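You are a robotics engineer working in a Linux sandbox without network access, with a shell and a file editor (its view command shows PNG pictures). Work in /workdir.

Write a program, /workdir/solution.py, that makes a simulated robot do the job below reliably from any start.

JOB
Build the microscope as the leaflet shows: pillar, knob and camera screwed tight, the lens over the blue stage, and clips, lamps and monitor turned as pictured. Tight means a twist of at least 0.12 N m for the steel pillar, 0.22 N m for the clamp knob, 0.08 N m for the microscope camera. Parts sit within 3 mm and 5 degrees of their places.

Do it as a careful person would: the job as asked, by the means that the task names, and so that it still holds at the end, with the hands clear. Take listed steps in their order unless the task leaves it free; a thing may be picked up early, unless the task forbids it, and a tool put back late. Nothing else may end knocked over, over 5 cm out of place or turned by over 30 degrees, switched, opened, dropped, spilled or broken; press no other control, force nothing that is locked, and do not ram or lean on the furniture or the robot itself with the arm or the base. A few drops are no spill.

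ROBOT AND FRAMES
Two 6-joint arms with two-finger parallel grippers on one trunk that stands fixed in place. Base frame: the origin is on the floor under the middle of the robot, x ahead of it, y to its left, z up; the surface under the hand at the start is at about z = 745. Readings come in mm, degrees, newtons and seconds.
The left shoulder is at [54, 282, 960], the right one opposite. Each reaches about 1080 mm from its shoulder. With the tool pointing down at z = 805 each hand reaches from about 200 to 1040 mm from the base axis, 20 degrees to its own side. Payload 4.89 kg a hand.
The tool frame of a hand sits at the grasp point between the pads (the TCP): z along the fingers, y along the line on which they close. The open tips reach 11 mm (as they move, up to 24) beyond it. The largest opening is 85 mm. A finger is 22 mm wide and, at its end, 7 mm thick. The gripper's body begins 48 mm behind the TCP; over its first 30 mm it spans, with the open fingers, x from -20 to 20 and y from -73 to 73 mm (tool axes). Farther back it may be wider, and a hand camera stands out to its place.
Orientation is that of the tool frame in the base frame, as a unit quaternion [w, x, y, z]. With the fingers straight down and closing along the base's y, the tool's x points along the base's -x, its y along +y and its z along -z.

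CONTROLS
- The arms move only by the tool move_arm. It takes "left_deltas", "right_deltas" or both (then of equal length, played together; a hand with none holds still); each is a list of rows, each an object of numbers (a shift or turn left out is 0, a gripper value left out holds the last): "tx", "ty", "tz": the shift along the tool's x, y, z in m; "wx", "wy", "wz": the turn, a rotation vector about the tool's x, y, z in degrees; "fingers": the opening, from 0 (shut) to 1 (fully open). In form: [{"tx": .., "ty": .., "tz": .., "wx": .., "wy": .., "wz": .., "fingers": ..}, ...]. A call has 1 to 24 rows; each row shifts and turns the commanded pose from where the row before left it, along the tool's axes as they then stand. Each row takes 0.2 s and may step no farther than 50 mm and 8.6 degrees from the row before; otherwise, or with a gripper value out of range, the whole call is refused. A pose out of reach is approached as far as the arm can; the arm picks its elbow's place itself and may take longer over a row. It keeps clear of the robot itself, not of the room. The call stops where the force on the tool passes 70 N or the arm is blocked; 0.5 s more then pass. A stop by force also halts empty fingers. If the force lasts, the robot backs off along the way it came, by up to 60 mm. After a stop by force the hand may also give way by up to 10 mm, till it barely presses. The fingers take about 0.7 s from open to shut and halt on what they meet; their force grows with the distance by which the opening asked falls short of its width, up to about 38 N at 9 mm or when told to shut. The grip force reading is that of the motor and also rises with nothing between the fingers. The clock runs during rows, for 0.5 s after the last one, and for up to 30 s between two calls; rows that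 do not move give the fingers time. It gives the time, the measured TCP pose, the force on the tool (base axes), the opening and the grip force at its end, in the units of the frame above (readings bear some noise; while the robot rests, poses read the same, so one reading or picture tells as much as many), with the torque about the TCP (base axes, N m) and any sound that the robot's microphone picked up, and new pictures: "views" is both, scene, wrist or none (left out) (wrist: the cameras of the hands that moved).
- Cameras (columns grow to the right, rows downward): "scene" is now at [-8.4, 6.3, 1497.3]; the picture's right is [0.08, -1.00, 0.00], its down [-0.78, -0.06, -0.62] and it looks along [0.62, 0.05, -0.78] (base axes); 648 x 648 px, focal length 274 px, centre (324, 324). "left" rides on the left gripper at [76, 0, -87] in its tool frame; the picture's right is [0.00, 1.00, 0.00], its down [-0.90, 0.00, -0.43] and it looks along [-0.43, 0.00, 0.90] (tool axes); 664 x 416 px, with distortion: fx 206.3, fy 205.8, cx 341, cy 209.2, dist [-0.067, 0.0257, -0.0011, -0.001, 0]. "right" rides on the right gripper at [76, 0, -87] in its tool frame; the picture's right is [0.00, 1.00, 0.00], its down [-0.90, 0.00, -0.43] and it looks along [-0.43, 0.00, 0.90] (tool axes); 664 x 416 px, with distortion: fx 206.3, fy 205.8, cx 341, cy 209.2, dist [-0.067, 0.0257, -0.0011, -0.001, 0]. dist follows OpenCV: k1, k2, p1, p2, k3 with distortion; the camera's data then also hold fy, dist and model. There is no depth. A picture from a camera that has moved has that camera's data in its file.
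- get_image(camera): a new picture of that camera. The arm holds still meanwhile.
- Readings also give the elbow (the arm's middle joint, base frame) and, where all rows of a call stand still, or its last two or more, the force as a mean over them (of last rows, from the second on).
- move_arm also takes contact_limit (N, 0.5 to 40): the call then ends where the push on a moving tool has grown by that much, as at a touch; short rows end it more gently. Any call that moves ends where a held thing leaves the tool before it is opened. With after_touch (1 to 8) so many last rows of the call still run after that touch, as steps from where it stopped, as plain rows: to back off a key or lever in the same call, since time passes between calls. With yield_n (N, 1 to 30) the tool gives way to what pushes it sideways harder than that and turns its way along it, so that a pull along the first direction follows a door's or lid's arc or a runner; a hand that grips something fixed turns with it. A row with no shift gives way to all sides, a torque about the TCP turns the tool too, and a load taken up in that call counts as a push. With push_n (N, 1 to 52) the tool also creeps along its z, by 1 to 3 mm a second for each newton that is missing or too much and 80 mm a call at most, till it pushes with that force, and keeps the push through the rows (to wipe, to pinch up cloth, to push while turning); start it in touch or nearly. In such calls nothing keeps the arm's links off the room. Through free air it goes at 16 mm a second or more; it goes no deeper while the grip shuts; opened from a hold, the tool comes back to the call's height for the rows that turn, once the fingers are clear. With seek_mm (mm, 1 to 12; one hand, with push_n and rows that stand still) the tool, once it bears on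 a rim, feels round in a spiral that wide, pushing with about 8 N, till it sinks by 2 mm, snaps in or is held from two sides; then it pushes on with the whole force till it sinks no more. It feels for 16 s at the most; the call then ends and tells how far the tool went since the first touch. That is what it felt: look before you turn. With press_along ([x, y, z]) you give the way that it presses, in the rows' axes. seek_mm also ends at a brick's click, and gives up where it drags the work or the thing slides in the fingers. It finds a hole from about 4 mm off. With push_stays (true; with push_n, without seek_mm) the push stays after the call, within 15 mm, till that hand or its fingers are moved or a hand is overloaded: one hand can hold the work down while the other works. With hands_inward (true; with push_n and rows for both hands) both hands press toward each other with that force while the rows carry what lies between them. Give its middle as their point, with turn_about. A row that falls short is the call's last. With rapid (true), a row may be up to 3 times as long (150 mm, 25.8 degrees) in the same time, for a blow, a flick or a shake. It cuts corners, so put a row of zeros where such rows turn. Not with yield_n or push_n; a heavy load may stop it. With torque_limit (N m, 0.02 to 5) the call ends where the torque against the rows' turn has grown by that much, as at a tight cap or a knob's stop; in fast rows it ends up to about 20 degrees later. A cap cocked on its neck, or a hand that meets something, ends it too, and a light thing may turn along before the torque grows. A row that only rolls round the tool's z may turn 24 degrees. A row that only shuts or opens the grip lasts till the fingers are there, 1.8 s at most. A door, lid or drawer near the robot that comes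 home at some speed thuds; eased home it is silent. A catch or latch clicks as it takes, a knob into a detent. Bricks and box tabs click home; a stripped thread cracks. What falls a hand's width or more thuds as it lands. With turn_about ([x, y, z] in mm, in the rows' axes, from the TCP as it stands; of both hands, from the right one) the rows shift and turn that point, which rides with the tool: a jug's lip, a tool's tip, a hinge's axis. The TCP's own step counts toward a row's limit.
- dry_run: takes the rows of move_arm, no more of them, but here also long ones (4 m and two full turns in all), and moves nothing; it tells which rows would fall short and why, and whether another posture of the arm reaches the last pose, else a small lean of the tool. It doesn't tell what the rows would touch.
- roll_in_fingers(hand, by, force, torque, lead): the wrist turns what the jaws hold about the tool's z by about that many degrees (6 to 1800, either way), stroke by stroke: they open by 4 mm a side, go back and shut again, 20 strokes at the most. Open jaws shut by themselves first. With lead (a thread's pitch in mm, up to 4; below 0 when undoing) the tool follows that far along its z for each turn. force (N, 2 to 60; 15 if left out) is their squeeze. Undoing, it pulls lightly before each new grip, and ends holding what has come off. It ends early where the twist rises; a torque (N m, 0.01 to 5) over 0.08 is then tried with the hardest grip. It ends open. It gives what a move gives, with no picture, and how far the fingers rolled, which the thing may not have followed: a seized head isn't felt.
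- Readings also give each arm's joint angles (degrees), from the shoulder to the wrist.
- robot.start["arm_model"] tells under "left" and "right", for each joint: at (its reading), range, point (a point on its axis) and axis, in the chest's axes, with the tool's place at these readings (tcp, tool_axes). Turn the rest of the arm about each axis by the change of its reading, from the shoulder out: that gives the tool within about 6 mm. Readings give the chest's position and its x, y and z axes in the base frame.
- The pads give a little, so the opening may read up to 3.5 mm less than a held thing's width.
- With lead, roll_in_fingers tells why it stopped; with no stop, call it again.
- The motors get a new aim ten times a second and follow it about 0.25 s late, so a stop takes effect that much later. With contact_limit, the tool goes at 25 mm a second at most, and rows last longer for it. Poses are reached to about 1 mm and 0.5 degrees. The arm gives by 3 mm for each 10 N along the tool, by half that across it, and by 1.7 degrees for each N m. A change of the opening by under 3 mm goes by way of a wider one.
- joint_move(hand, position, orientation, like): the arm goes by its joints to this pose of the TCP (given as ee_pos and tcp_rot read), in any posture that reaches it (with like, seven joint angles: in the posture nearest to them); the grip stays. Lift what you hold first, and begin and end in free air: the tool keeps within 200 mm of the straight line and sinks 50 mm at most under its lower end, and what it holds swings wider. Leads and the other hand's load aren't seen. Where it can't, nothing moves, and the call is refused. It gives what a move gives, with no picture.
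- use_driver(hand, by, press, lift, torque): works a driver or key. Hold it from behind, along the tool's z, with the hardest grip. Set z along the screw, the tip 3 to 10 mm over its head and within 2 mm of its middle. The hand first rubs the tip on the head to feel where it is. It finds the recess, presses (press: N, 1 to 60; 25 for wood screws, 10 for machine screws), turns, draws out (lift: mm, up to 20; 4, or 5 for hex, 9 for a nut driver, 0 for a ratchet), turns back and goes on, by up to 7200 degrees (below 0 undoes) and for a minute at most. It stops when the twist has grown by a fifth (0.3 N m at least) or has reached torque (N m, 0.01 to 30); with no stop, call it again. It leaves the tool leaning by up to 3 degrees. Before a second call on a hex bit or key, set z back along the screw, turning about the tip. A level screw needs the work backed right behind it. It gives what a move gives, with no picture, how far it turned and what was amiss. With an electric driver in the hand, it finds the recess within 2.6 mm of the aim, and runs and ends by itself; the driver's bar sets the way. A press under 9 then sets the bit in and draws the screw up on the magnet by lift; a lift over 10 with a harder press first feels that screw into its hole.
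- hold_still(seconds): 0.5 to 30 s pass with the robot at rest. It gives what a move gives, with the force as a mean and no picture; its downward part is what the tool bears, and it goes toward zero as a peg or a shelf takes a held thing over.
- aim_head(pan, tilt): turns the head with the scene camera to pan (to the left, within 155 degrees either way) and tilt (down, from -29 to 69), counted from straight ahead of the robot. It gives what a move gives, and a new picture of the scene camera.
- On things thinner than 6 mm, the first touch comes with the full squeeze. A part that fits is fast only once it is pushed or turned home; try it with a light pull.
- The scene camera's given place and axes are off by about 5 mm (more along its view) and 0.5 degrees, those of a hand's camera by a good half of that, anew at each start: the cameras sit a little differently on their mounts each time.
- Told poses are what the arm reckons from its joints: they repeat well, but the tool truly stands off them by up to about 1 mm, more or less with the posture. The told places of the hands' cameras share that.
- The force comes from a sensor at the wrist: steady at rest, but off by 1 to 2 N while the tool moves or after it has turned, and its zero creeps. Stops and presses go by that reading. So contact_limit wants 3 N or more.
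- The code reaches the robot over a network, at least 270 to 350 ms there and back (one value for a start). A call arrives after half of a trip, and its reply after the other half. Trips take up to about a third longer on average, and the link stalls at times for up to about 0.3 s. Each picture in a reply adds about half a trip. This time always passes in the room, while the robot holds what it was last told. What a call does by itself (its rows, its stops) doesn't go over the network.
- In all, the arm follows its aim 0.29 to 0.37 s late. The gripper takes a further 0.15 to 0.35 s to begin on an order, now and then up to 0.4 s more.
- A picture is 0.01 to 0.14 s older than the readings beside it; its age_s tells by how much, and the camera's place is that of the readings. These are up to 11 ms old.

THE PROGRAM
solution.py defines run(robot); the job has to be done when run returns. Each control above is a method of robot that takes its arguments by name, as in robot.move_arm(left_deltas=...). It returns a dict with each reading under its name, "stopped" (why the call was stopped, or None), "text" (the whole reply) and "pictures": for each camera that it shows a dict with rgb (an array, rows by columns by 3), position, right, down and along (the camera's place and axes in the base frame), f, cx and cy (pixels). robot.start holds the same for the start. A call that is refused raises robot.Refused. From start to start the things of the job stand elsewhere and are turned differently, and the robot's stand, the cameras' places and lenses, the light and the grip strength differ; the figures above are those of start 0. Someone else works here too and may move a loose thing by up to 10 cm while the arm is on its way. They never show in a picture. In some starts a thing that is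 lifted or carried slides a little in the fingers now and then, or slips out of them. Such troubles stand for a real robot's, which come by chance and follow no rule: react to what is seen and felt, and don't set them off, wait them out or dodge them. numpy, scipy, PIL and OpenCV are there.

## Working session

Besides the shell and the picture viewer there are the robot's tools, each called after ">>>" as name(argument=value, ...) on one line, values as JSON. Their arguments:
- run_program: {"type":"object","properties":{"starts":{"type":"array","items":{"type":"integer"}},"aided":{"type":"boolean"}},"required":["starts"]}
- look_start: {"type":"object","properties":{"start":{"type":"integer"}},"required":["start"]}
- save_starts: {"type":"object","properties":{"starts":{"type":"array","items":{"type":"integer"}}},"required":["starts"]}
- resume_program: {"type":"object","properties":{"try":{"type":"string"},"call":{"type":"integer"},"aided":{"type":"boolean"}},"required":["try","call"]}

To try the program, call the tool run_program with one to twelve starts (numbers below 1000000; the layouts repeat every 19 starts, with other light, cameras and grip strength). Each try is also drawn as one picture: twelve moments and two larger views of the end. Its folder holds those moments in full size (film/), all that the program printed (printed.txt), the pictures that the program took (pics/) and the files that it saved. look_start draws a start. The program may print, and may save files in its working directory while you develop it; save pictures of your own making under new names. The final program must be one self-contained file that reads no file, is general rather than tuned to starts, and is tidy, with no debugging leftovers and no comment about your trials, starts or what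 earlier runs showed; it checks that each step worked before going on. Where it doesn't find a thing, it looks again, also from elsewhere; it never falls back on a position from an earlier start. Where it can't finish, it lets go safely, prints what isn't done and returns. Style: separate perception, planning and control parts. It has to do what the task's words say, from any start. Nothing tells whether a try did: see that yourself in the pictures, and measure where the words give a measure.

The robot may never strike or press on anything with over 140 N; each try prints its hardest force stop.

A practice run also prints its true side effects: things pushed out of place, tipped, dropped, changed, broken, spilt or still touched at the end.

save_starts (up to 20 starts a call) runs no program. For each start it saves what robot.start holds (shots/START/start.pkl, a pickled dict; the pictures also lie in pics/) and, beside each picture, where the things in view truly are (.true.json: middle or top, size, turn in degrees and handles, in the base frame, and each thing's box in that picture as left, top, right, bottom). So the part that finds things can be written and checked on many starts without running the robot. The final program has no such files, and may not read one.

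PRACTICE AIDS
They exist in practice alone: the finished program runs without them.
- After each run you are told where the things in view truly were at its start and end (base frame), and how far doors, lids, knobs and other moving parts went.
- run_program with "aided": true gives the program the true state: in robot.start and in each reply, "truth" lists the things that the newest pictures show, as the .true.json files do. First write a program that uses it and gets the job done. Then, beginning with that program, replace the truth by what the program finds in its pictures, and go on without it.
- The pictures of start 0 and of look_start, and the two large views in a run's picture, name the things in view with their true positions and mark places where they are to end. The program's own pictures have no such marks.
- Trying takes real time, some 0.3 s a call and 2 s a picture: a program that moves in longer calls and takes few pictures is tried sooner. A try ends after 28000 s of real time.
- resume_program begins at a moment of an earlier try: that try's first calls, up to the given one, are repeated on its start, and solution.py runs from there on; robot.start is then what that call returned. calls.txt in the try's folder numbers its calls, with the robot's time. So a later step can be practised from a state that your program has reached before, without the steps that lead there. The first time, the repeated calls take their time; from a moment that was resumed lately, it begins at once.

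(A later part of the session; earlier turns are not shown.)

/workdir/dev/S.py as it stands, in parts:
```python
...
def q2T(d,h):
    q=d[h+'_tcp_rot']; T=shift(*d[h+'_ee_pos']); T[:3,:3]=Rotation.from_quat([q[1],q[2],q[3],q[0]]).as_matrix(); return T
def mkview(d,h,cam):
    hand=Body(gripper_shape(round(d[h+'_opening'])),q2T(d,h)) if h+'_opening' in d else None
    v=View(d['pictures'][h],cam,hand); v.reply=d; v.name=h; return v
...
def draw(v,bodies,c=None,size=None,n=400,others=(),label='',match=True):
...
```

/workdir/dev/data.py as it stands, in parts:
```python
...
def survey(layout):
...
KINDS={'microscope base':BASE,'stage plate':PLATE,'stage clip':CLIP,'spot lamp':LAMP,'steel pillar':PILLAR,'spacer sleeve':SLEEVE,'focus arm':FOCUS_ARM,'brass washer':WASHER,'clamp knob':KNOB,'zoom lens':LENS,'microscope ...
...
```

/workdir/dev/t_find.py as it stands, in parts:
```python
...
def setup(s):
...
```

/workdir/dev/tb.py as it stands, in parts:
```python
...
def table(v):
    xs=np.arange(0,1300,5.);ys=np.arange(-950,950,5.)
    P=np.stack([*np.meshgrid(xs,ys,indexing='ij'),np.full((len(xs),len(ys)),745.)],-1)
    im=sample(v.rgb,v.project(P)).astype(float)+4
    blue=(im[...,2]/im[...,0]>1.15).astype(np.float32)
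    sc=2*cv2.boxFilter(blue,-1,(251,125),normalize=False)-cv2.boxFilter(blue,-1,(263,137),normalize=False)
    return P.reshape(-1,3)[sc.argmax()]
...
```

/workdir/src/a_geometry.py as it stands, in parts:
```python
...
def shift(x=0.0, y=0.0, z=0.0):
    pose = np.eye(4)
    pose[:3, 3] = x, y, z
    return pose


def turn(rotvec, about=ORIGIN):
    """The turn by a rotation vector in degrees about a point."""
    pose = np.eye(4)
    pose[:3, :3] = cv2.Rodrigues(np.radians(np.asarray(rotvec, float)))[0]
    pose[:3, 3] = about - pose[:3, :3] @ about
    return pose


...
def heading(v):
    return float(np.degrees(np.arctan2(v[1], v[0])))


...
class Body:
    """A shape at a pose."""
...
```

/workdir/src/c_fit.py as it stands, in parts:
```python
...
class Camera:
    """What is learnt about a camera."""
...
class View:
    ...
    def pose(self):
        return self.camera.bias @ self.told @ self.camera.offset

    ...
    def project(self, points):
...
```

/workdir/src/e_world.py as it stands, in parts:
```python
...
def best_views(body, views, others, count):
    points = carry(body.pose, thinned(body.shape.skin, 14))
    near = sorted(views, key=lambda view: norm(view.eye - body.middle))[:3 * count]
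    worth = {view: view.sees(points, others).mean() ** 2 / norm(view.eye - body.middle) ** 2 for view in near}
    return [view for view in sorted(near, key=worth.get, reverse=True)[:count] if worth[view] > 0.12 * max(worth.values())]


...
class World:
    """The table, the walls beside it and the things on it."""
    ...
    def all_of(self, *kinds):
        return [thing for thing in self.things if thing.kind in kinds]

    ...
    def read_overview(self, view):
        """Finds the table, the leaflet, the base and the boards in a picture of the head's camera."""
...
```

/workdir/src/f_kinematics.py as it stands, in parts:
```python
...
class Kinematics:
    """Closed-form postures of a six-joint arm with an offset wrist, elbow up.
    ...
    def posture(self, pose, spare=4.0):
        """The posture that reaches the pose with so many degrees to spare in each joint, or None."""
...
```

```bash
cd /workdir && cat src/e_world.py src/f_kinematics.py dev/S.py dev/data.py dev/t_find.py dev/rec.py dev/xl.py dev/ld.py tab.py solution.py
```

```text
# ======================================================================================
# Perception: what stands where
# ======================================================================================

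LEVEL_PLAY = np.array([8, 8, 0.01, 0.01, 0.01, 15])
FREE_PLAY = np.array([8, 8, 6, 20, 20, 15])
WIDE_SEARCH = (7, 5, 4, 3, 2, 1.5)
RECOGNISED = 0.4


@dataclass(eq=False)
class Thing(Body):
    kind: Kind = None
    slot: Slot = None                           # where it is built in
    views: list = field(default_factory=list)   # views that show it where it is now


def canonical(kind, pose):
    """Among the poses that look the same, the one whose z and y axes point most nearly up."""
    if kind.reversible and pose[2, 2] < 0:
        pose = pose @ turn(180 * X, kind.shape.middle * Z)
    if kind.period < 360 and abs(pose[2, 2]) < 0.999:
        spin = heading(pose[2, :2]) - 90
        pose = pose @ turn((spin - wrap(spin, kind.period) if kind.period else spin) * Z)
    return pose


def best_views(body, views, others, count):
    points = carry(body.pose, thinned(body.shape.skin, 14))
    near = sorted(views, key=lambda view: norm(view.eye - body.middle))[:3 * count]
    worth = {view: view.sees(points, others).mean() ** 2 / norm(view.eye - body.middle) ** 2 for view in near}
    return [view for view in sorted(near, key=worth.get, reverse=True)[:count] if worth[view] > 0.12 * max(worth.values())]


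def colour_match(body, views, others):
    """How well the visible parts of a body show their colours."""
    matches = []
    for solid, skin in zip(body.shape.solids, body.shape.skins):
        if solid.colour:
            points = thinned(skin, 24)
            points = carry(body.pose, points + 2.5 * unit(skin.mean(0) - points))
            seen = [sample(colours_of(view)[solid.colour], view.project(points)[None])[0][view.sees(points, others)]
                    for view in views]
            matches.append(np.concatenate(seen + [[100] * 2]).mean() / 255)
    return float(np.mean(matches))


class World:
    """The table, the walls beside it and the things on it."""

    def __init__(self):
        self.table = None
        self.walls = []
        self.things = []

    def add(self, kind, pose, views=()):
        self.things.append(Thing(kind.shape, pose, kind, views=list(views)))
        return self.things[-1]

    def all_of(self, *kinds):
        return [thing for thing in self.things if thing.kind in kinds]

    @property
    def base(self):
        return self.all_of(BASE)[0]

    @property
    def floors(self):
        return self.all_of(PEG_BOARD, PARTS_BOARD, BASE)

    def built_in(self, slot):
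        return next((thing for thing in self.things if thing.slot is slot), None)

    def seat(self, slot):
        """Where a slot's part belongs, given where its host is."""
        host = self.all_of(slot.host)[0].pose
        return (host if slot.host.period else frame(self.base.pose[:3, 0], Z, host[:3, 3])) @ slot.seat

    def around(self, body, reach=160):
        return [thing for thing in self.things
                if thing is not body and norm(thing.middle - body.middle) < reach + thing.shape.reach]

    def floor_heights(self, points, grown=0.0):
        """The height of the table, board, rail or base under each point."""
        heights = np.full(len(points), TABLE_HEIGHT)
        for floor in self.floors:
            for solid in (solid for solid in floor.shape.solids if isinstance(solid, Block)):
                pose = floor.pose @ solid.pose
                over = (np.abs(carry(inverse(pose), points)[:, :2]) < solid.half[:2] + grown).all(1)
                heights[over] = np.maximum(heights[over], pose[2, 3] + solid.half[2])
        return heights

    def laid_flat(self, kind, pose):
        """The nearest pose in which the part lies flat on what is under it."""
        pose = canonical(kind, pose)
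        rest = max(kind.rests, key=lambda r: r[2, :3] @ pose[2, :3])
        pose = swing(pose[:3, :3] @ rest[2, :3], Z, carry(pose, kind.shape.middle)) @ pose
        skin = carry(pose, kind.shape.skin)
        return shift(z=-(skin[:, 2] - self.floor_heights(skin, -1.5)).min()) @ pose

    def settle(self, kind, body, views, searches=WIDE_SEARCH):
        """Fits a loose part: lying flat, unless the views show it to lean. Gives the pose and its agreement."""
        others = [thing for thing in self.around(body) if thing.kind not in (PEG_BOARD, PARTS_BOARD, LEAFLET)]
        views = best_views(body, views, others, 4)
        level = fit(body, views, LEVEL_PLAY, others, searches=searches[:2])
        free = fit(level, views, FREE_PLAY, others, searches=searches[1:])
        flat = fit(Body(kind.shape, self.laid_flat(kind, free.pose)), views, LEVEL_PLAY, others, searches=searches[-4:])
        skin = flat.skin()
        propped = np.ptp(self.floor_heights(skin, 4)) > 2 or any(other.distance(skin).min() < 3 for other in others)
        flat_score, free_score = agreement(flat, views, others), agreement(free, views, others)
        if free_score > flat_score + (0.03 if propped else 0.12):
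            return canonical(kind, free.pose), free_score - 0.03
        return flat.pose, flat_score

    def find(self, kind, evidence):
        """The pose of a part of this kind that is not yet known, or None."""
        results = [(0.0, 0.0, None)]
        for rough, pose in candidates(kind, evidence, (0, 10, 19), 10):
            body = Body(kind.shape, pose)
            if rough < 0.6 * results[-1][1] and max(r[0] for r in results) > 0.45:
                break
            body.pose, edges = self.settle(kind, body, evidence.views)
            others = self.around(body)
            views = best_views(body, evidence.views, others, 4)
            buried = max([np.mean(other.distance(body.skin()) < -2) for other in others], default=0)
            colours = colour_match(body, views, [o for o in others if o not in self.floors])
            self.log.append((kind.name, rough, edges, colours, buried, body.pose))
            if buried < 0.15:
                results.append((edges * np.sqrt(colours), rough, body.pose))
        score, _, pose = max(results, key=lambda result: result[0])
        return pose if score > 0.25 else None

    def read_overview(self, view):
        """Finds the table, the leaflet, the base and the boards in a picture of the head's camera."""
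        learn_table_colour([view])
        rough = candidates(TABLE, Evidence([view], (100, -900), (1250, 900), 8), [0], 1)[0][1]
        self.table = fit(Body(TABLE.shape, rough), [view], LEVEL_PLAY)
        self.table.pose = frame(self.table.pose[:3, 0] * np.sign(self.table.pose[0, 0]), Z, self.table.pose[:3, 3])
        evidence = Evidence([view], *self.table_area(), 5)
        for kind in (LEAFLET, BASE):
            self.add(kind, fit(Body(kind.shape, candidates(kind, evidence, [0], 1)[0][1]), [view], LEVEL_PLAY).pose)
        boards = [pose for _, pose in candidates(PEG_BOARD, evidence, [0], 12)]
        for pose in (boards[0], next(pose for pose in boards if gap(pose, boards[0])[0] > 220)):
            self.add(PEG_BOARD, pose)

    def table_area(self, border=30):
        skin = self.table.skin()
        return skin.min(0) - border, skin.max(0) + border

    def sharpen(self, thing, views, kinds, turns):
        """Tells by nearer views what a large thing is, which way round it stands and just where."""
        views = best_views(thing, views, (), 4)
        fits = [(kind, fit(Body(kind.shape, turn(angle * Z, thing.middle) @ thing.pose), views, 2 * LEVEL_PLAY,
                           searches=(14, 10) + WIDE_SEARCH)) for kind in kinds for angle in turns]
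        thing.kind, best = max(fits, key=lambda result: agreement(result[1], views))
        thing.shape, thing.pose = best.shape, best.pose
        return [round(agreement(f[1], views), 2) for f in fits]


# ======================================================================================
# Planning: the arm's kinematics
# ======================================================================================

@dataclass
class Posture:
    joints: np.ndarray
    links: list

    @property
    def roll(self):
        return self.joints[5]


class Kinematics:
    """Closed-form postures of a six-joint arm with an offset wrist, elbow up.

    The last joint is counted as a roll: anticlockwise as seen from behind the tool.
    """

    def __init__(self, model, chest):
        points = np.array(model["point"])[[0, 1, 3, 4, 5, 6]] + chest
        axes = np.array(model["axis"])[[0, 1, 3, 4, 5, 6]]
        tcp, side = np.array(model["tcp"]) + chest, axes[1]
        self.limits = np.array(model["range"])[[0, 1, 3, 4, 5, 6]]
        self.foot = points[0]
        self.upper = norm(np.cross(points[2] - points[1], side))
        self.fore = norm(np.cross(points[3] - points[2], side))
        self.aside = (points[4] - self.foot) @ side
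        self.wrist = abs((tcp - points[3]) @ axes[4])
        self.hand = abs((tcp - points[4]) @ axes[5])

    def wrist_axes(self, position, z):
        """The wrist's centre, the forward and sideways axes of the arm's plane, and the fifth joint's axis."""
        centre = position - self.hand * z
        out = centre - self.foot
        bearing = np.arctan2(out[1], out[0]) - np.arcsin(np.clip(self.aside / norm(out[:2]), -1, 1))
        forward = np.array([np.cos(bearing), np.sin(bearing), 0])
        side = np.array([-forward[1], forward[0], 0])
        return centre, forward, side, unit(np.cross(z, side))

    def rolled(self, position, z, roll):
        return frame(-self.wrist_axes(position, z)[3], z, position) @ turn(-roll * Z)

    def posture(self, pose, spare=4.0):
        """The posture that reaches the pose with so many degrees to spare in each joint, or None."""
        x, y, z, position = pose[:3].T
        centre, forward, side, fifth = self.wrist_axes(position, z)
        knuckle = centre - self.wrist * fifth
        ahead, above = (knuckle - self.foot) @ forward, knuckle[2] - self.foot[2]
        cosine = (ahead ** 2 + above ** 2 - self.upper ** 2 - self.fore ** 2) / (2 * self.upper * self.fore)
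        if not abs(cosine) < 0.97 or abs(z @ side) > 0.93:
            return None
        bend = np.arccos(cosine)
        lean = np.arctan2(ahead, above) - np.arctan2(self.fore * np.sin(bend), self.upper + self.fore * cosine)
        pitch = lean + bend + np.arctan2(fifth[2], fifth @ forward)
        joints = np.degrees([np.arctan2(forward[1], forward[0]), lean, bend, pitch, np.arccos(z @ side),
                             np.arctan2(-y @ fifth, -x @ fifth)])
        if (joints < self.limits[:, 0] + spare).any() or (joints > self.limits[:, 1] - spare).any():
            return None
        elbow = self.foot + self.upper * (np.sin(lean) * forward + np.cos(lean) * Z)
        inward = side * np.sign(self.aside)
        heel = knuckle - self.aside * side
        links = [(elbow, heel, 48), (heel - 25 * inward, knuckle, 50), (knuckle - 25 * fifth, centre, 48),
                 (centre - 20 * z, centre + 100 * z, 44)]
        return Posture(joints, links)

    def route(self, start, goal, step=40.0, angle=7.5):
        """Poses along the straight line to the goal, turning the way that keeps the last joint in range."""
        ends = [self.posture(pose, -10) for pose in (start, goal)]
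        if None in ends:
            return None
        first, last = (posture.roll for posture in ends)
        tilt = rotvec_of(swing(start[:3, 2], goal[:3, 2]))
        count = int(max(gap(start, goal)[0] / step, (abs(last - first) + norm(tilt)) / angle)) + 1
        return [self.rolled(start[:3, 3] + t * (goal[:3, 3] - start[:3, 3]), turn(t * tilt)[:3, :3] @ start[:3, 2],
                            first + t * (last - first)) for t in np.arange(1, count + 1) / count]
# loads the solution's sources as one module, plus dev helpers
import glob as _g, sys
sys.path.insert(0,'/workdir/dev')
for _f in sorted(_g.glob('/workdir/src/*.py')): exec(compile(open(_f).read(),_f,'exec'))
from ld import *
from vw import grid as mosaic, gam
def q2T(d,h):
    q=d[h+'_tcp_rot']; T=shift(*d[h+'_ee_pos']); T[:3,:3]=Rotation.from_quat([q[1],q[2],q[3],q[0]]).as_matrix(); return T
def mkview(d,h,cam):
    hand=Body(gripper_shape(round(d[h+'_opening'])),q2T(d,h)) if h+'_opening' in d else None
    v=View(d['pictures'][h],cam,hand); v.reply=d; v.name=h; return v
def fileview(run,n,cams):
    import json
    f=_g.glob(f'{rundir(run)}/pics/{n:03d}_*.png')[0]; h=f.split('_')[-1][:-4]
    p=json.load(open(f[:-4]+'.json')); p['rgb']=cv2.imread(f)[:,:,::-1].copy()
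    T=told_pose(p)@turn(-90*Z)@turn(25.5*Y)@shift(-76,0,86.5)
    v=View(p,cams[h],Body(gripper_shape(85),T)); v.name=h; return v
def draw(v,bodies,c=None,size=None,n=400,others=(),label='',match=True):
    c=bodies[0].middle if c is None else np.array(c,float); size=size or bodies[0].shape.reach*2.4
    a=unit(c-v.eye); d=norm(c-v.eye); r=np.cross(a,Z)
    if norm(r)<0.3: r=-v.pose[:3,0]-a*(-v.pose[:3,0]@a)
    r=unit(r); dn=np.cross(a,r); u=(np.arange(n)-(n-1)/2)*size/n
    im=gam(sample(v.rgb,v.project(c+u[None,:,None]*r+u[:,None,None]*dn),cv2.INTER_CUBIC)[:,:,::-1]).copy()
    for b in bodies:
        o=Outline(b,v,[x for x in others if x is not b])
        if not o.count: continue
        o.match(2); q=o.points-v.eye; z=q@a
        for x,y,m,ql in zip(q@r/z*d*n/size+(n-1)/2,q@dn/z*d*n/size+(n-1)/2,o.miss,o.quality):
            if abs(x)<5000 and abs(y)<5000: cv2.circle(im,(int(x*16),int(y*16)),14,(0,255,0) if (abs(m)<0.7 and ql>0.3) or not match else (0,0,255),-1,cv2.LINE_AA,4)
    cv2.putText(im,label,(3,13),0,0.45,(0,255,255),1)
    return im
from S import *
import glob
def survey(layout):
    d=glob.glob(f'/workdir/runs/01[12]_start{19+layout}')[0]; out=[]
    for f in sorted(glob.glob(d+'/rec/*.pkl')):
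        r=pickle.load(open(f,'rb'))
        if r.get('pictures'):
            for p in r['pictures'].values(): p['rgb']=cv2.imdecode(p['rgb'],1)
            out.append(r)
    truth=[]
    for r in out:
        for t in r['truth']:
            if not any(u['name']==t['name'] and norm(np.subtract(u['centre'],t['centre']))<5 for u in truth): truth.append(t)
    return out,truth
KINDS={'microscope base':BASE,'stage plate':PLATE,'stage clip':CLIP,'spot lamp':LAMP,'steel pillar':PILLAR,'spacer sleeve':SLEEVE,'focus arm':FOCUS_ARM,'brass washer':WASHER,'clamp knob':KNOB,'zoom lens':LENS,'microscope camera':CAMERA,'small monitor':MONITOR,'peg board':PEG_BOARD,'parts board':PARTS_BOARD}
def upright_pose(t):
    k=KINDS[t['name']]; m=k.shape.middle
    return shift(*t['centre'][:2],t['foot_top_z'][0])@turn(t['yaw']*Z)@shift(-m[0],-m[1],0)
import sys; sys.path.insert(0,'/workdir/dev')
from data import *
import time
cv2.setNumThreads(1)
def setup(s):
    R,T=survey(s); W=World(); W.log=[]; W.read_overview(mkview(R[1],'scene',Camera()))
    C={h:Camera() for h in ('left','right')}; V=[mkview(r,h,C[h]) for r in R[2:] for h in r['pictures']]
    for h in C:
        U=[v for v in V if v.name==h]; learn_table_colour(U)
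        if h=='left': a=W.sharpen(W.base,U[-3:],[BASE],(0,180))
        P=calibrate(U[-4:],W.base)
        if h=='left': W.base.pose=shift(z=745-P[2,3])@P
        C[h].bias=shift(*(W.base.pose[:3,3]-P[:3,3]))
    b=[W.sharpen(t,V,(PEG_BOARD,PARTS_BOARD),(0,180)) for t in W.all_of(PEG_BOARD)]; l=W.sharpen(W.all_of(LEAFLET)[0],V,[LEAFLET],[0])
    print(s,np.array(a),np.array(b).ravel(),np.array(l),[(t.kind.name[:3],round(heading(t.pose[:3,0]))) for t in W.floors[1:]])
    return W,V,T
if __name__=='__main__':
  ims=[]
  for s in map(int,sys.argv[2:]):
    t0=time.time(); W,V,T=setup(s); txt=''
    for group in ((FOCUS_ARM,MONITOR,CAMERA,PLATE,WASHER,LENS,SLEEVE),(PILLAR,KNOB,LAMP,LAMP),(CLIP,CLIP)):
        E=Evidence(V,*W.table_area(),2.5,[t for t in W.things if t.kind not in (PEG_BOARD,PARTS_BOARD)],W.floors[1:])
        for k in group:
            W.log=[]; P=W.find(k,E)
            def err(P): return min(norm((carry(P,k.shape.middle)-t['centre'])) for t in T if KINDS.get(t['name']) is k)
            if P is not None: th=W.add(k,P)
            good=[l for l in W.log if err(l[5])<5]; bad=[l for l in W.log if err(l[5])>=12 and l[4]<0.15]
            sc=lambda l:l[2]*np.sqrt(l[3]); mine=[l for l in W.log if l[5] is P]
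            txt+=' %s %.2f/%.2f'%(k.name.split()[-1][:4],sc(mine[0]) if mine else 0,max(map(sc,bad),default=0))
            t=None if P is None else min((t for t in T if KINDS.get(t['name']) is k),key=lambda t:norm(carry(P,k.shape.middle)-t['centre']))
            if P is None or err(P)>3 or abs(angle_between(P[:3,2],Z)-t['tilt'])>6:
                print('   FAIL',k.name,P is not None and (round(err(P),1),round(angle_between(P[:3,2],Z)),t['tilt']),[(np.round(l[1:5],2).tolist(),round(err(l[5]))) for l in W.log[:5]])
                if P is not None: ims+=[draw(v,[th],n=250,label=f'{s} {k.name}') for v in best_views(th,V,[],2)]
    print('  ',txt,'%.0fs'%(time.time()-t0))
  if ims: cv2.imwrite(sys.argv[1],mosaic(ims,6))
import pickle as _pk, time as _tm, os as _os
class Recorder:
    """dev only: saves every reply"""
    def __init__(s,robot):
        s._r=robot; s.start=robot.start; s.Refused=robot.Refused; s.n=0
        _os.makedirs('rec',exist_ok=True); s._log=open('replies.txt','w'); s._save('start',{},robot.start)
    def _save(s,name,kw,r):
        d=dict(r); d['call']=(name,kw)
        if d.get('pictures'):
            import cv2
            for c,p in d['pictures'].items(): p['tag']=s.n
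            d['pictures']={c:dict(p,rgb=cv2.imencode('.png',p['rgb'])[1]) for c,p in d['pictures'].items()}
        _pk.dump(d,open(f'rec/{s.n:04d}.pkl','wb'))
        k={a:(b if not a.endswith('deltas') else f'{len(b)} rows') for a,b in kw.items()}
        s._log.write(f'#### {s.n} {name} {k}\n{r.get("text")}\n'); s._log.flush()
        s.n+=1
    def __getattr__(s,name):
        f=getattr(s._r,name)
        def g(**kw):
            try: r=f(**kw)
            except s.Refused as e:
                s._save(name,kw,dict(text='REFUSED '+str(e),refused=str(e))); raise
            s._save(name,kw,r); return r
        return g
# experiment helpers
import sys; sys.path.insert(0,'/workdir/dev')
from meas import *
from rec import Recorder
DOWN=frame(-X,-Z,ORIGIN)
def at(p,yaw=0): return shift(*p)@turn(yaw*Z)@DOWN
class A:
    def __init__(s,robot,h):
        s.r=robot;s.h=h;s.note(robot.start);s.aim=s.pose; s.Refused=robot.Refused; s.kin=Kinematics(reply(5,0)['arm_model'][h],np.array([0,0,960.]))
    def note(s,d):
        s.d=d;s.pose=q2T(d,s.h);s.w=d[s.h+'_opening'];s.f=np.array(d[s.h+'_wrist_force'])
    def say(s,tag=''):
        keys=('clock','left_','right_','chest','head','left joints','right joints')
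        print(tag,'p',s.pose[:3,3],'yaw %.1f'%heading(-s.pose[:3,0]),'w',s.w,'gf',s.d[s.h+'_grasp_force'],'f',s.f,'t',s.d[s.h+'_torque'],[l.replace("the force on the tool changed by as much as was asked","F").split("; the commanded")[0][:200] for l in s.d['text'].split('\n') if not l.startswith(keys)])
    def rows(s,rows,**k):
        s.note(s.r.move_arm(**{s.h+'_deltas':rows},**k))
        if s.d['stopped'] or 'push_n' in k or 'yield_n' in k: s.aim=s.pose
        return s.d
    def go(s,*Ts,step=40,ang=8,w=None,**k):
        P=[];a=s.aim
        for T in Ts:
            for Q in (s.kin.route(a,T) if gap(a,T)[1]>20 else [T]):
                assert s.kin.posture(Q,0), Q
                P+=between(a,Q,step,ang);a=Q
        for i in range(0,len(P),24):
            rows=[]
            for T in P[i:i+24]:
                D=inverse(s.aim)@T; s.aim=T
                rows.append(dict(zip(('tx','ty','tz','wx','wy','wz'),map(float,[*D[:3,3]/1000,*rotvec_of(D)]))))
            if w is not None: rows[0]['fingers']=w/85
            s.rows(rows,**{a:b for a,b in k.items() if a!='views' or i+24>=len(P)})
            if s.d['stopped'] or 'out of reach' in s.d['text']:
                if 'contact_limit' not in k: s.say('STOP')
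                break
        return s.d
    def grip(s,w): return s.rows([{'fingers':w/85},{},{}])
    def up(s,dz,**k): return s.go(shift(z=dz)@s.aim,**k)
    def look(s,T=None,**k):
        d=s.go(T,views='wrist',**k) if T is not None else s.rows([{}],views='wrist')
        v=mkview(d,s.h,cams[s.h]); v.tool=v.told@turn(-90*Z)@turn(25.5*Y)@shift(-76.2,0,86 if s.h=='left' else 87.1); return v
    def roll(s,**k):
        s.note(s.r.roll_in_fingers(hand=s.h,**k)); s.aim=s.pose; s.say('roll')
    def truth(s,*names):
        print('   T',[(t['name'],t['centre'],t['yaw'],t['tilt'],t['foot_top_z']) for t in s.d['truth'] if any(n in t['name'] for n in names)])
    def pick(s,p,tipz,width,yaw=0,z=950):
        g=at([p[0],p[1],tipz+tip_reach(width)],yaw)
        s.go(at([*s.aim[:2,3],max(z,s.aim[2,3])],heading(-s.aim[:3,0])),at([p[0],p[1],z],yaw),shift(z=25)@g,w=min(85,width+20)); s.go(g,step=8); s.rows([{'fingers':max(0,width+d)/85} for d in (12,6,2,-2,-6,-12,-12,-12)]); s.say('picked')
        s.up(25,step=8); s.go(at([p[0],p[1],z],yaw))
BL=shift(446.0,22.27,744.5)@turn(95*Z); BR=shift(445.33,22.29,745.7)@turn(95*Z)
import pickle,glob,cv2,numpy as np
np.set_printoptions(precision=2,suppress=True,linewidth=200)
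def rundir(run): return sorted(glob.glob(f'/workdir/runs/{int(run):03d}_*'))[0]
def reply(run,n):
    d=pickle.load(open(f'{rundir(run)}/rec/{n:04d}.pkl','rb'))
    for p in d.get('pictures',{}).values(): p['rgb']=cv2.imdecode(p['rgb'],1)
    return d
def replies(run):
    return [reply(run,n) for n in range(len(glob.glob(rundir(run)+'/rec/*.pkl')))]
import json,glob,collections
D=collections.defaultdict(list)
for s in range(19):
    seen=set()
    for c in ['scene','left','right']:
        for t in json.load(open(f'shots/{s}/pics/000_{c}.true.json'))['things']:
            k=(t['name'],tuple(t['centre']))
            if k in seen: continue
            seen.add(k)
            D[t['name']].append((s,t))
for n,l in D.items():
    print('==',n, set(tuple(t['size']) for s,t in l), set(k for s,t in l for k in t)-{'name','centre','size','yaw','tilt','foot_top_z','box'})
    print('; '.join(f"{s}:{int(t['centre'][0])},{int(t['centre'][1])},{int(t['centre'][2])} y{int(t['yaw'])} t{t['tilt']}" for s,t in l))
import sys; sys.path.insert(0,'/workdir/dev')
from xl import *
def run(robot):
    robot=Recorder(robot); L=A(robot,'left'); R=A(robot,'right')
    def e(H): return ' '.join('%.1f'%x for x in np.r_[H.pose[:3,3]-H.aim[:3,3]])+' |'
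    R.grip(85); R.up(60); R.go(at([500,-250,1000]))
    s='still '
    for i in range(5): R.rows([{}]); s+=e(R)
    print(s); s='tiny '
    for i in range(8): R.up(-0.5); s+=e(R)
    print(s); s='5mm '
    for i in range(8): R.up(-5); s+=e(R)
    print(s); s='15mm slow '
    for i in range(5): R.up(-15,step=1,contact_limit=5); s+=e(R)
    print(s); s='big+still '
    for i in range(5):
        R.go(at([500+60*(i%2),-250-50*i,950])); s+=e(R); R.rows([{}]); s+=e(R)+'|'
    print(s)
    R.go(at([500,-250,1000]),w=0); p=carry(BR,[0,0,136+24.4]); R.go(at([p[0],p[1],1000],95)); R.go(at(p,95),contact_limit=5); R.say('inside')
    R.go(at(carry(BR,[8,0,160.4]),95),step=1,contact_limit=3); R.say('near'); R.look(); R.truth('arm','knob','base')
    R.go(shift(*BR[:3,0]*2)@R.aim); R.say('push'); 
    R.go(shift(*BR[:3,0]*-4)@R.aim); R.up(100,views='wrist'); R.truth('arm','knob','base','pillar')
```

View /workdir/start0/pics/000_scene.png

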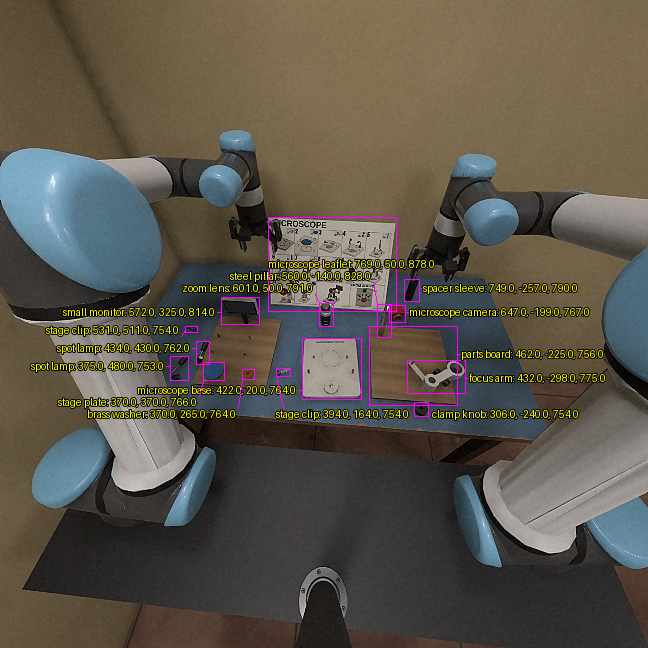

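```bash
cd /workdir && python3 tab.py | grep -A1 -E "board" | cut -c1-900 && cat > /tmp/t1.py <<'E'
import sys; sys.path.insert(0,'/workdir/dev')
from t_find import *
ims=[]
for s in (0,3):
    W,V,T=setup(s)
    for nm in ('peg board','parts board'):
        t=[t for t in T if t['name']==nm][0]; print(t)
        k=KINDS[nm]
        b=Body(k.shape,shift(*t['centre'][:2],745)@turn(t['yaw']*Z))
        for v in best_views(b,V,[],2 if nm=='peg board' else 1): ims.append(draw(v,[b],n=480,label=f'{s} {nm}'))
cv2.imwrite('/tmp/a.png',mosaic(ims,3))
E
python3 /tmp/t1.py
```

```text
== parts board {(240.0, 265.0, 22.0)} set()
0:462,-225,756 y-90 t0; 1:569,-303,756 y-93 t0; 2:559,-209,756 y-91 t0; 3:532,-217,756 y-90 t0; 4:463,-225,756 y-90 t0; 5:563,-325,756 y-90 t0; 7:484,-217,756 y-90 t0; 8:699,-324,756 y-92 t0; 10:463,-325,756 y-90 t0; 11:560,-289,756 y-91 t0; 12:469,-219,756 y-92 t0; 13:604,-295,756 y-87 t0; 14:463,-325,756 y-90 t0; 15:526,-279,756 y-92 t0; 16:563,-225,756 y-90 t0; 17:533,-360,756 y-94 t0; 18:549,-316,756 y-87 t0
--
== peg board {(220.0, 265.0, 28.0)} set()
1:613,265,759 y-90 t0; 2:552,313,759 y-92 t0; 3:562,365,759 y-90 t0; 5:539,209,759 y-94 t0; 6:416,293,759 y-98 t0; 8:648,214,759 y-91 t0; 9:603,241,759 y-94 t0; 13:566,273,759 y-97 t0; 16:554,307,759 y-93 t0; 17:563,215,759 y-90 t0; 18:570,222,759 y-90 t0
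0 [0.5  0.37] [0.54 0.55 0.58 0.58 0.43 0.4  0.71 0.73] [0.64] [('par', 90), ('par', -90)]
{'name': 'peg board', 'centre': [463.0, 315.0, 759.0], 'size': [220.0, 265.0, 28.0], 'yaw': -90.0, 'tilt': 0, 'foot_top_z': [745.0, 773.0]}
{'name': 'parts board', 'centre': [462.0, -225.0, 756.0], 'size': [240.0, 265.0, 22.0], 'yaw': -90.0, 'tilt': 0, 'foot_top_z': [745.0, 767.0]}
3 [0.34 0.42] [0.51 0.55 0.58 0.58 0.39 0.37 0.72 0.71] [0.53] [('par', -90), ('par', 90)]
{'name': 'peg board', 'centre': [563.0, 365.0, 759.0], 'size': [220.0, 265.0, 28.0], 'yaw': -90.0, 'tilt': 0, 'foot_top_z': [745.0, 773.0]}
{'name': 'parts board', 'centre': [532.0, -217.0, 756.0], 'size': [240.0, 265.0, 22.0], 'yaw': -90.0, 'tilt': 0, 'foot_top_z': [745.0, 767.0]}
```

View /tmp/a.png

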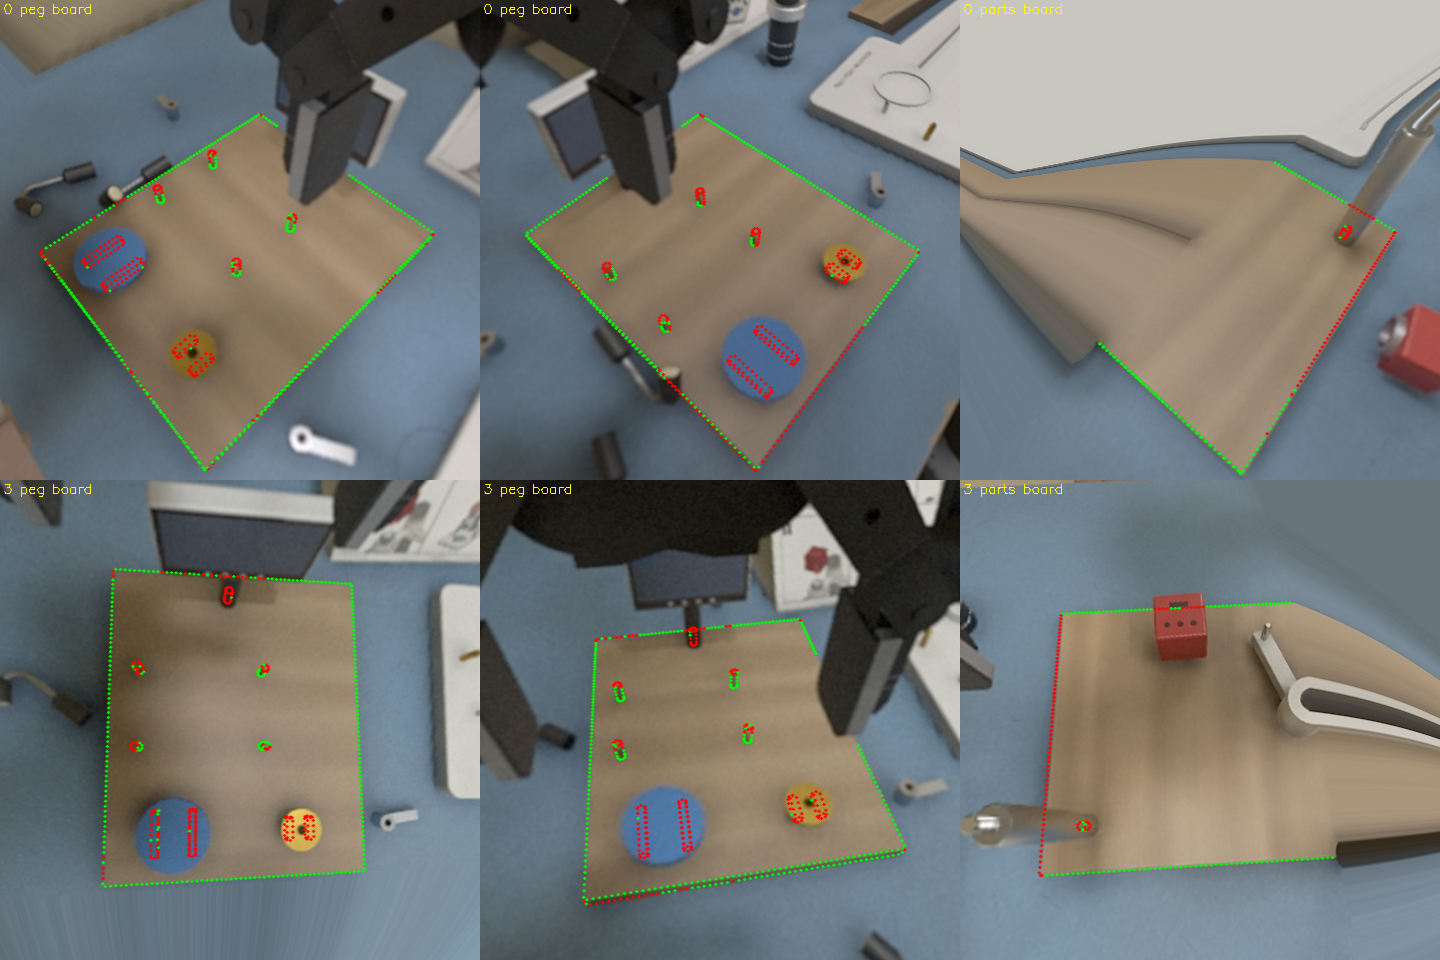

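```bash
cd /workdir && cat > /tmp/t2.py <<'E'
import sys; sys.path.insert(0,'/workdir/dev')
from data import *
ims=[]
for s in (0,1,4,5,6,8,9,12,17):
    R,T=survey(s); W=World(); v=mkview(R[1],'scene',Camera()); W.read_overview(v)
    c=W.table.pose[:3,3]; print(s,c,heading(W.table.pose[:3,0]), 'extremes',np.round(np.min([t['centre'][:2] for t in T if t['name'] in KINDS],0)-c[:2]),np.round(np.max([t['centre'][:2] for t in T if t['name'] in KINDS],0)-c[:2]), set(t['name'] for t in T)-set(KINDS))
    im=gam(v.rgb[:,:,::-1]).copy()
    for g,col in ((0,(0,0,255)),(100,(0,255,0)),(200,(255,0,0))):
        for sg in (1,-1):
            for p in v.project(np.array([[x,c[1]+sg*(625+g),0] for x in np.arange(-100,500,40)])): cv2.circle(im,(int(p[0]),int(p[1])),1,col,-1)
    ims.append(cv2.resize(im,(540,540),interpolation=cv2.INTER_AREA))
cv2.imwrite('/tmp/a.png',mosaic(ims,3))
E
python3 /tmp/t2.py; grep -B1 -A12 -i "force on the tool\|stopped" runs/01[12]_start25/replies.txt | grep -E "####|ee_pos|stopped|rot" | cut -c1-200 | head -20
```

```text
0 [561.64  61.41 746.  ] -0.2002670658143445 extremes [-256. -359.] [187. 450.] {'microscope leaflet'}
1 [704.21  -0.48 746.  ] 0.33655460794293796 extremes [-263. -361.] [ 85. 435.] {'microscope leaflet'}
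4 [557.31  55.82 746.  ] 0.00934596695798449 extremes [-261. -514.] [141. 358.] {'microscope leaflet'}
5 [660.2  -40.19 746.  ] -0.03717106132861141 extremes [-255. -401.] [ 84. 348.] {'microscope leaflet'}
6 [536.4  -11.12 746.  ] -0.11805996246807114 extremes [-245. -405.] [ 41. 371.] {'microscope leaflet'}
8 [764.3  -50.58 746.  ] -0.28662210111196185 extremes [-281. -381.] [119. 380.] {'microscope leaflet'}
9 [662.39 -17.06 746.  ] -0.07010253690548009 extremes [-245. -416.] [133. 461.] {'microscope leaflet'}
12 [581.    43.59 746.  ] 0.15760119583087076 extremes [-285. -463.] [ 18. 461.] {'microscope leaflet'}
17 [659.53 -47.39 746.  ] -0.12787770045401942 extremes [-249. -470.] [105. 405.] {'microscope leaflet'}
stopped in row 5 (left hand): the force on the tool passed its limit at 70 N (the readings are from after the stop); the commanded pose is now the measured one
#### 6 move_arm {'left_deltas': '3 rows'}
left_ee_pos: [797.3, 400.4, 1029.7]
left_tcp_rot: [0.003, 0.0, 1.0, -0.003]
right_ee_pos: [449.8, -449.9, 1039.7]
right_tcp_rot: [0.0, 0.0, 1.0, 0.0]
stopped in row 5 (right hand): the force on the tool passed its limit at 70 N (the readings are from after the stop); the commanded pose is now the measured one
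#### 18 move_arm {'right_deltas': '3 rows'}
left_ee_pos: [452.0, 449.4, 1043.0]
left_tcp_rot: [-0.004, -0.002, 1.0, -0.004]
right_ee_pos: [797.5, -400.3, 1029.5]
right_tcp_rot: [0.003, 0.0, 1.0, 0.002]
stopped in row 7 (right hand): the force on the tool passed its limit at 70 N (the readings are from after the stop); the commanded pose is now the measured one
#### 20 move_arm {'right_deltas': '5 rows'}
left_ee_pos: [452.2, 449.4, 1042.6]
left_tcp_rot: [-0.004, -0.002, 1.0, -0.004]
right_ee_pos: [609.7, -130.5, 1035.5]
right_tcp_rot: [-0.002, 0.003, 1.0, -0.001]
```

View /tmp/a.png

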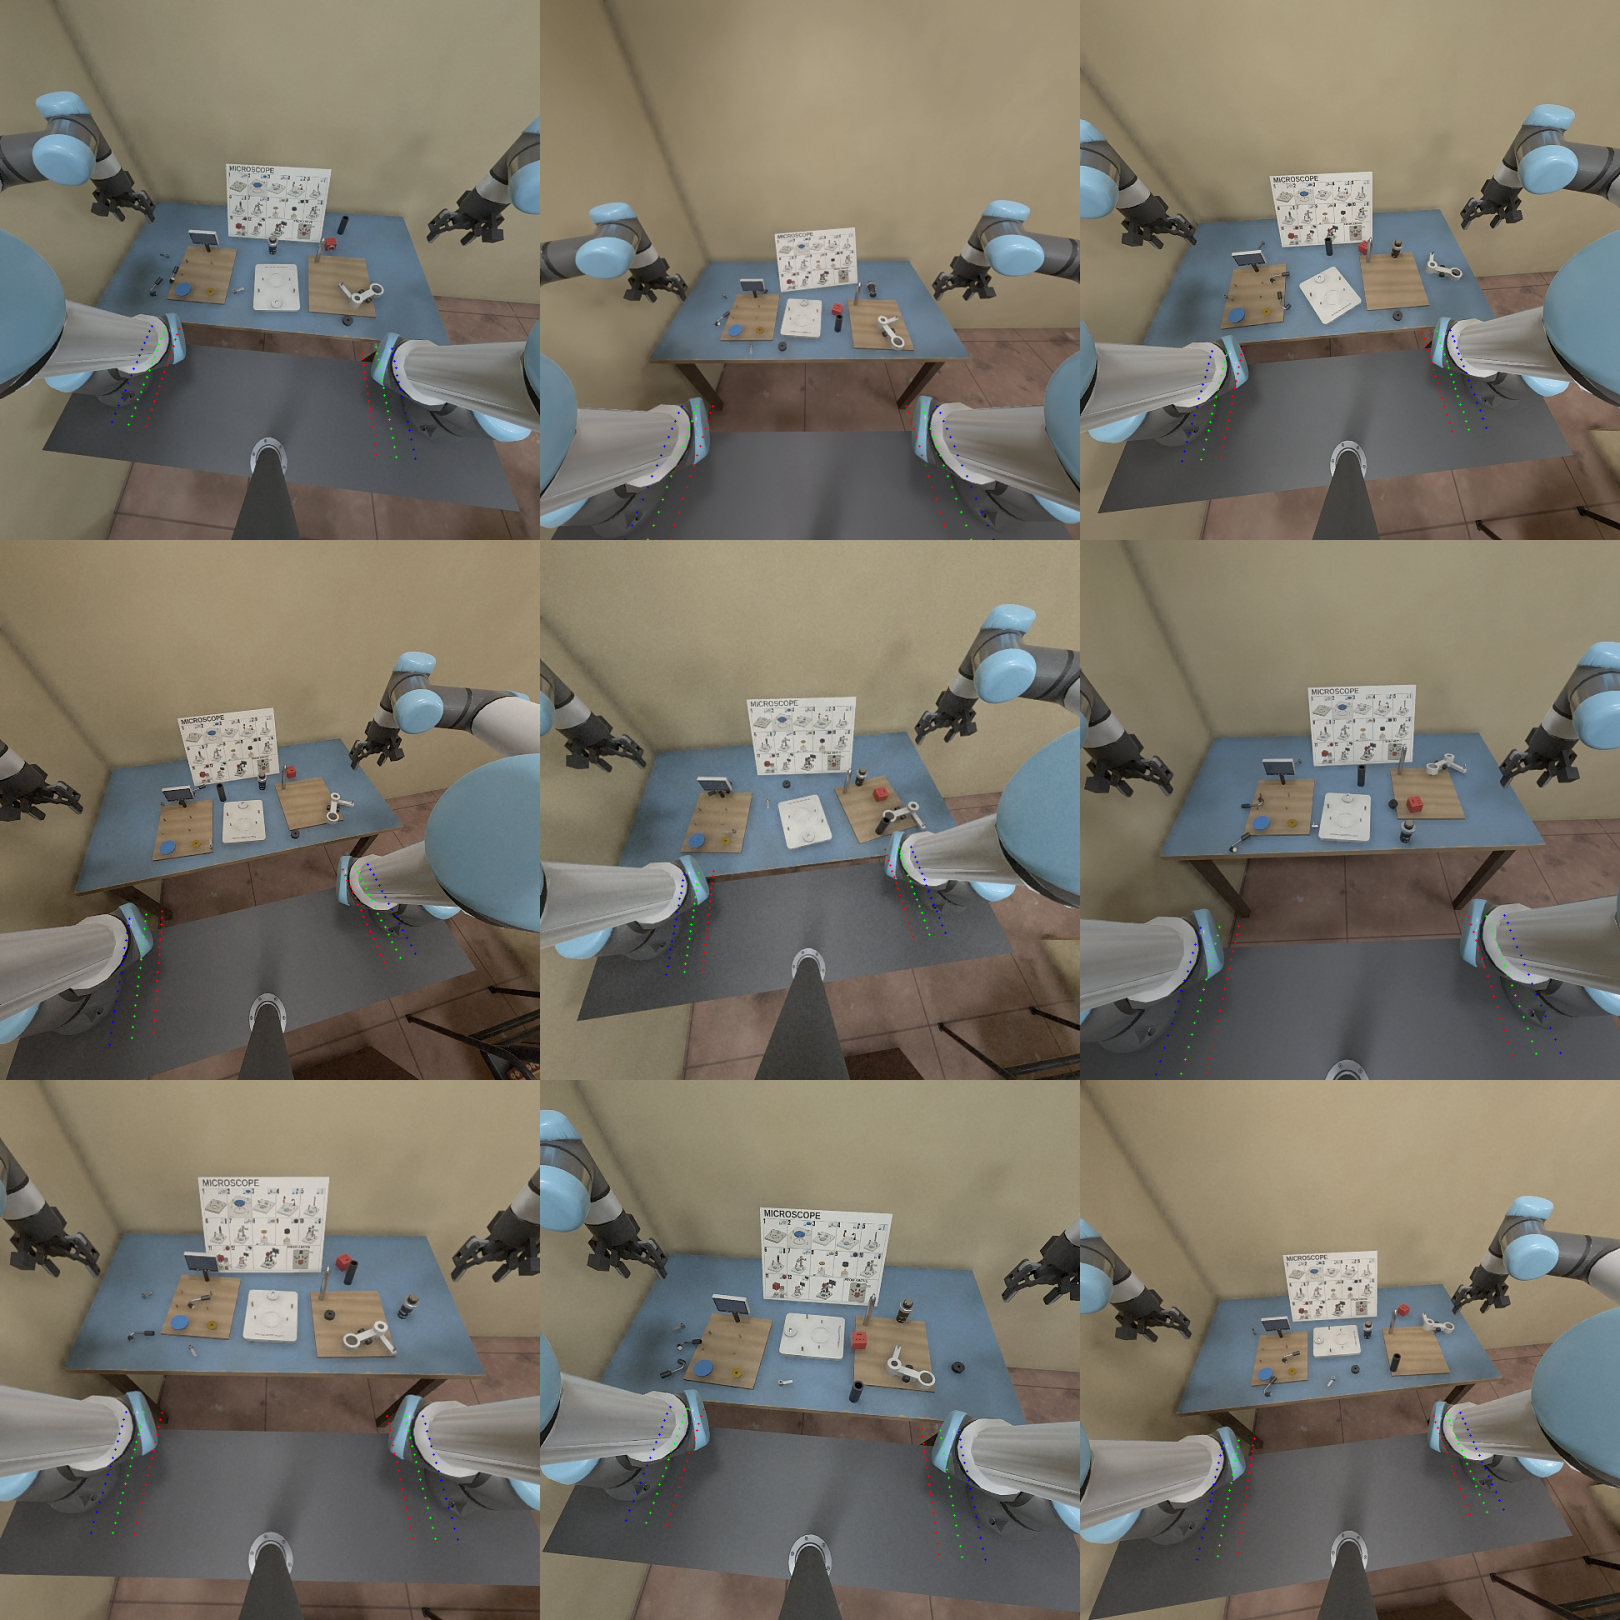

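```bash
cd /workdir && cat > /tmp/t2.py <<'E'
import sys; sys.path.insert(0,'/workdir/dev')
from data import *
for s in range(19):
    R,T=survey(s); W=World(); v=mkview(R[1],'scene',Camera()); W.read_overview(v)
    c=W.table.pose[:3,3]; K=Kinematics(R[0]['arm_model']['left'],np.array(R[0]['chest position']))
    out=[]
    for r in R[:2]:
        P=K.posture(q2T(r,'left')); out.append((np.array(r['left_ee_pos']).round(), round(max(max(a[1],b[1])+rad for a,b,rad in P.links)-c[1]-625), np.array(r['left_wrist_force']),r['stopped']))
    W2=World(); W2.read_overview(mkview(R[0],'scene',Camera()))
    print(s,c.round(),(W2.table.pose[:2,3]-c[:2]).round(),out, R[0]['head pan, tilt'], (W.all_of(LEAFLET)[0].pose[:2,3]-c[:2]).round())
print(P.links, K.aside,K.wrist,K.hand)
print(R[1]['call'][0], R[0].keys())
E
python3 /tmp/t2.py | sed 's/array//g'
```

```text
0 [562.  61. 746.] [ -1. -14.] [(([ 669.,  261., 1024.]), -213, ([0., 0., 0.]), None), (([ 450.,  450., 1040.]), -83, ([-0.2,  0.4, -0.3]), None)] [5.4, 55.2] [121. -11.]
1 [704.  -0. 746.] [-0. -1.] [(([ 562.,  323., 1024.]), -101, ([0., 0., 0.]), None), (([ 450.,  450., 1040.]), -21, ([-0.2,  0.1,  0.1]), None)] [0.0, 39.4] [ 90. -53.]
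2 [652.  57. 746.] [-0. -0.] [(([ 623.,  258., 1061.]), -211, ([0., 0., 0.]), None), (([ 450.,  450., 1040.]), -79, ([-0.1, -0.1,  0.2]), None)] [2.5, 60.8] [106.  -5.]
3 [666. 115. 746.] [-0. -0.] [(([ 688.,  336., 1008.]), -204, ([0., 0., 0.]), None), (([ 450.,  450., 1040.]), -136, ([ 0. , -0.2, -0.3]), None)] [7.4, 54.6] [ 78. -39.]
4 [557.  56. 746.] [-0.  2.] [(([ 534.,  172., 1046.]), -221, ([0., 0., 0.]), None), (([ 450.,  450., 1040.]), -77, ([-0.1,  0. ,  0.2]), None)] [-4.9, 54.4] [123. -17.]
5 [660. -40. 746.] [-0.  0.] [(([ 542.,  142., 1062.]), -132, ([0., 0., 0.]), None), (([ 450.,  450., 1039.]), 18, ([-0.3,  0. , -0.2]), None)] [-12.7, 52.4] [118.   8.]
6 [536. -11. 746.] [ 2. 17.] [(([ 682.,  234., 1042.]), -158, ([0., 0., 0.]), None), (([ 450.,  450., 1040.]), -10, ([-1.2, -0.5,  0.3]), None)] [-7.1, 58.8] [ 91. -48.]
7 [566.  54. 746.] [-6. -1.] [(([ 546.,  125., 1092.]), -230, ([0., 0., 0.]), None), (([ 450.,  449., 1039.]), -76, ([0.4, 0. , 1.1]), None)] [3.0, 56.3] [ 98. -20.]
8 [764. -51. 746.] [-0.  0.] [(([ 541.,  253., 1014.]), -106, ([0., 0., 0.]), None), (([ 450.,  449., 1040.]), 29, ([ 0. , -0.3, -0.4]), None)] [-2.3, 49.9] [118. -44.]
9 [662. -17. 746.] [-0.  0.] [(([ 536.,  164., 1091.]), -148, ([0., 0., 0.]), None), (([ 450.,  449., 1040.]), -5, ([-0.5, -0.1, -0.2]), None)] [0.8, 59.0] [113.  46.]
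10 [565. -43. 746.] [0. 0.] [(([ 582.,  143., 1088.]), -136, ([0., 0., 0.]), None), (([ 450.,  449., 1040.]), 21, ([-0.1,  0.2, -0.3]), None)] [-11.1, 49.6] [119.  -4.]
11 [612.  19. 746.] [ 0. -1.] [(([ 558.,   49., 1076.]), -225, ([0., 0., 0.]), None), (([ 450.,  450., 1040.]), -41, ([-0.5, -0.4,  0. ]), None)] [1.9, 60.8] [109. -34.]
12 [581.  44. 746.] [ 1. -0.] [(([ 531.,  179., 1055.]), -207, ([0., 0., 0.]), None), (([ 451.,  450., 1040.]), -65, ([-0.4, -0.9, -0.9]), None)] [5.1, 57.5] [ 88. -12.]
13 [657.  15. 746.] [0. 0.] [(([ 601.,  226., 1091.]), -180, ([0., 0., 0.]), None), (([ 450.,  449., 1040.]), -37, ([0.1, 0. , 0. ]), None)] [-5.0, 55.3] [109.   1.]
14 [568. -53. 746.] [-1. -0.] [(([ 558.,   50., 1097.]), -151, ([0., 0., 0.]), None), (([ 451.,  450., 1040.]), 31, ([-0.4,  0.2,  0. ]), None)] [-12.7, 62.9] [122.  13.]
15 [665.   3. 746.] [ 0. -0.] [(([ 624.,  250., 1081.]), -163, ([0., 0., 0.]), None), (([ 450.,  450., 1040.]), -25, ([0.3, 0.1, 0.1]), None)] [-1.6, 50.7] [105.  32.]
16 [661.  64. 746.] [0. 0.] [(([ 535.,  165., 1075.]), -229, ([0., 0., 0.]), None), (([ 450.,  449., 1040.]), -86, ([-0.2, -0.3,  0.5]), None)] [1.3, 57.3] [101.  46.]
17 [660. -47. 746.] [-0. -0.] [(([ 642.,  223., 1000.]), -123, ([0., 0., 0.]), None), (([ 451.,  450., 1040.]), 26, ([-0.2,  0.3,  0.2]), None)] [-7.0, 52.5] [107.  16.]
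18 [667. -40. 746.] [ 0. -2.] [(([ 597.,  134., 1070.]), -146, ([0., 0., 0.]), None), (([ 450.,  450., 1040.]), 18, ([ 0.4,  0.2, -0.1]), None)] [-3.5, 53.7] [113.   2.]
[(([ -44.86,  372.03, 1368.99]), ([ 302.87,  530.96, 1282.04]), 48), (([ 292.48,  553.69, 1282.04]), ([ 358.56,  409.12, 1282.04]), 50), (([ 335.82,  398.73, 1282.06]), ([ 449.5 ,  450.68, 1281.95]), 48), (([ 449.5 ,  450.72, 1301.95]), ([ 449.5 ,  450.48, 1181.95]), 44)] -133.95896 99.99011999999993 242.0528599999999
move_arm dict_keys(['stopped', 'text', 'clock', 'left_ee_pos', 'left_tcp_rot', 'left_wrist_force', 'left_torque', 'left_opening', 'left_grasp_force', 'left_joint angles', 'left_elbow', 'right_ee_pos', 'right_tcp_rot', 'right_wrist_force', 'right_torque', 'right_opening', 'right_grasp_force', 'right_joint angles', 'right_elbow', 'chest position', 'chest axes', 'head pan, tilt', 'truth', 'pictures', 'arm_model', 'call'])
```

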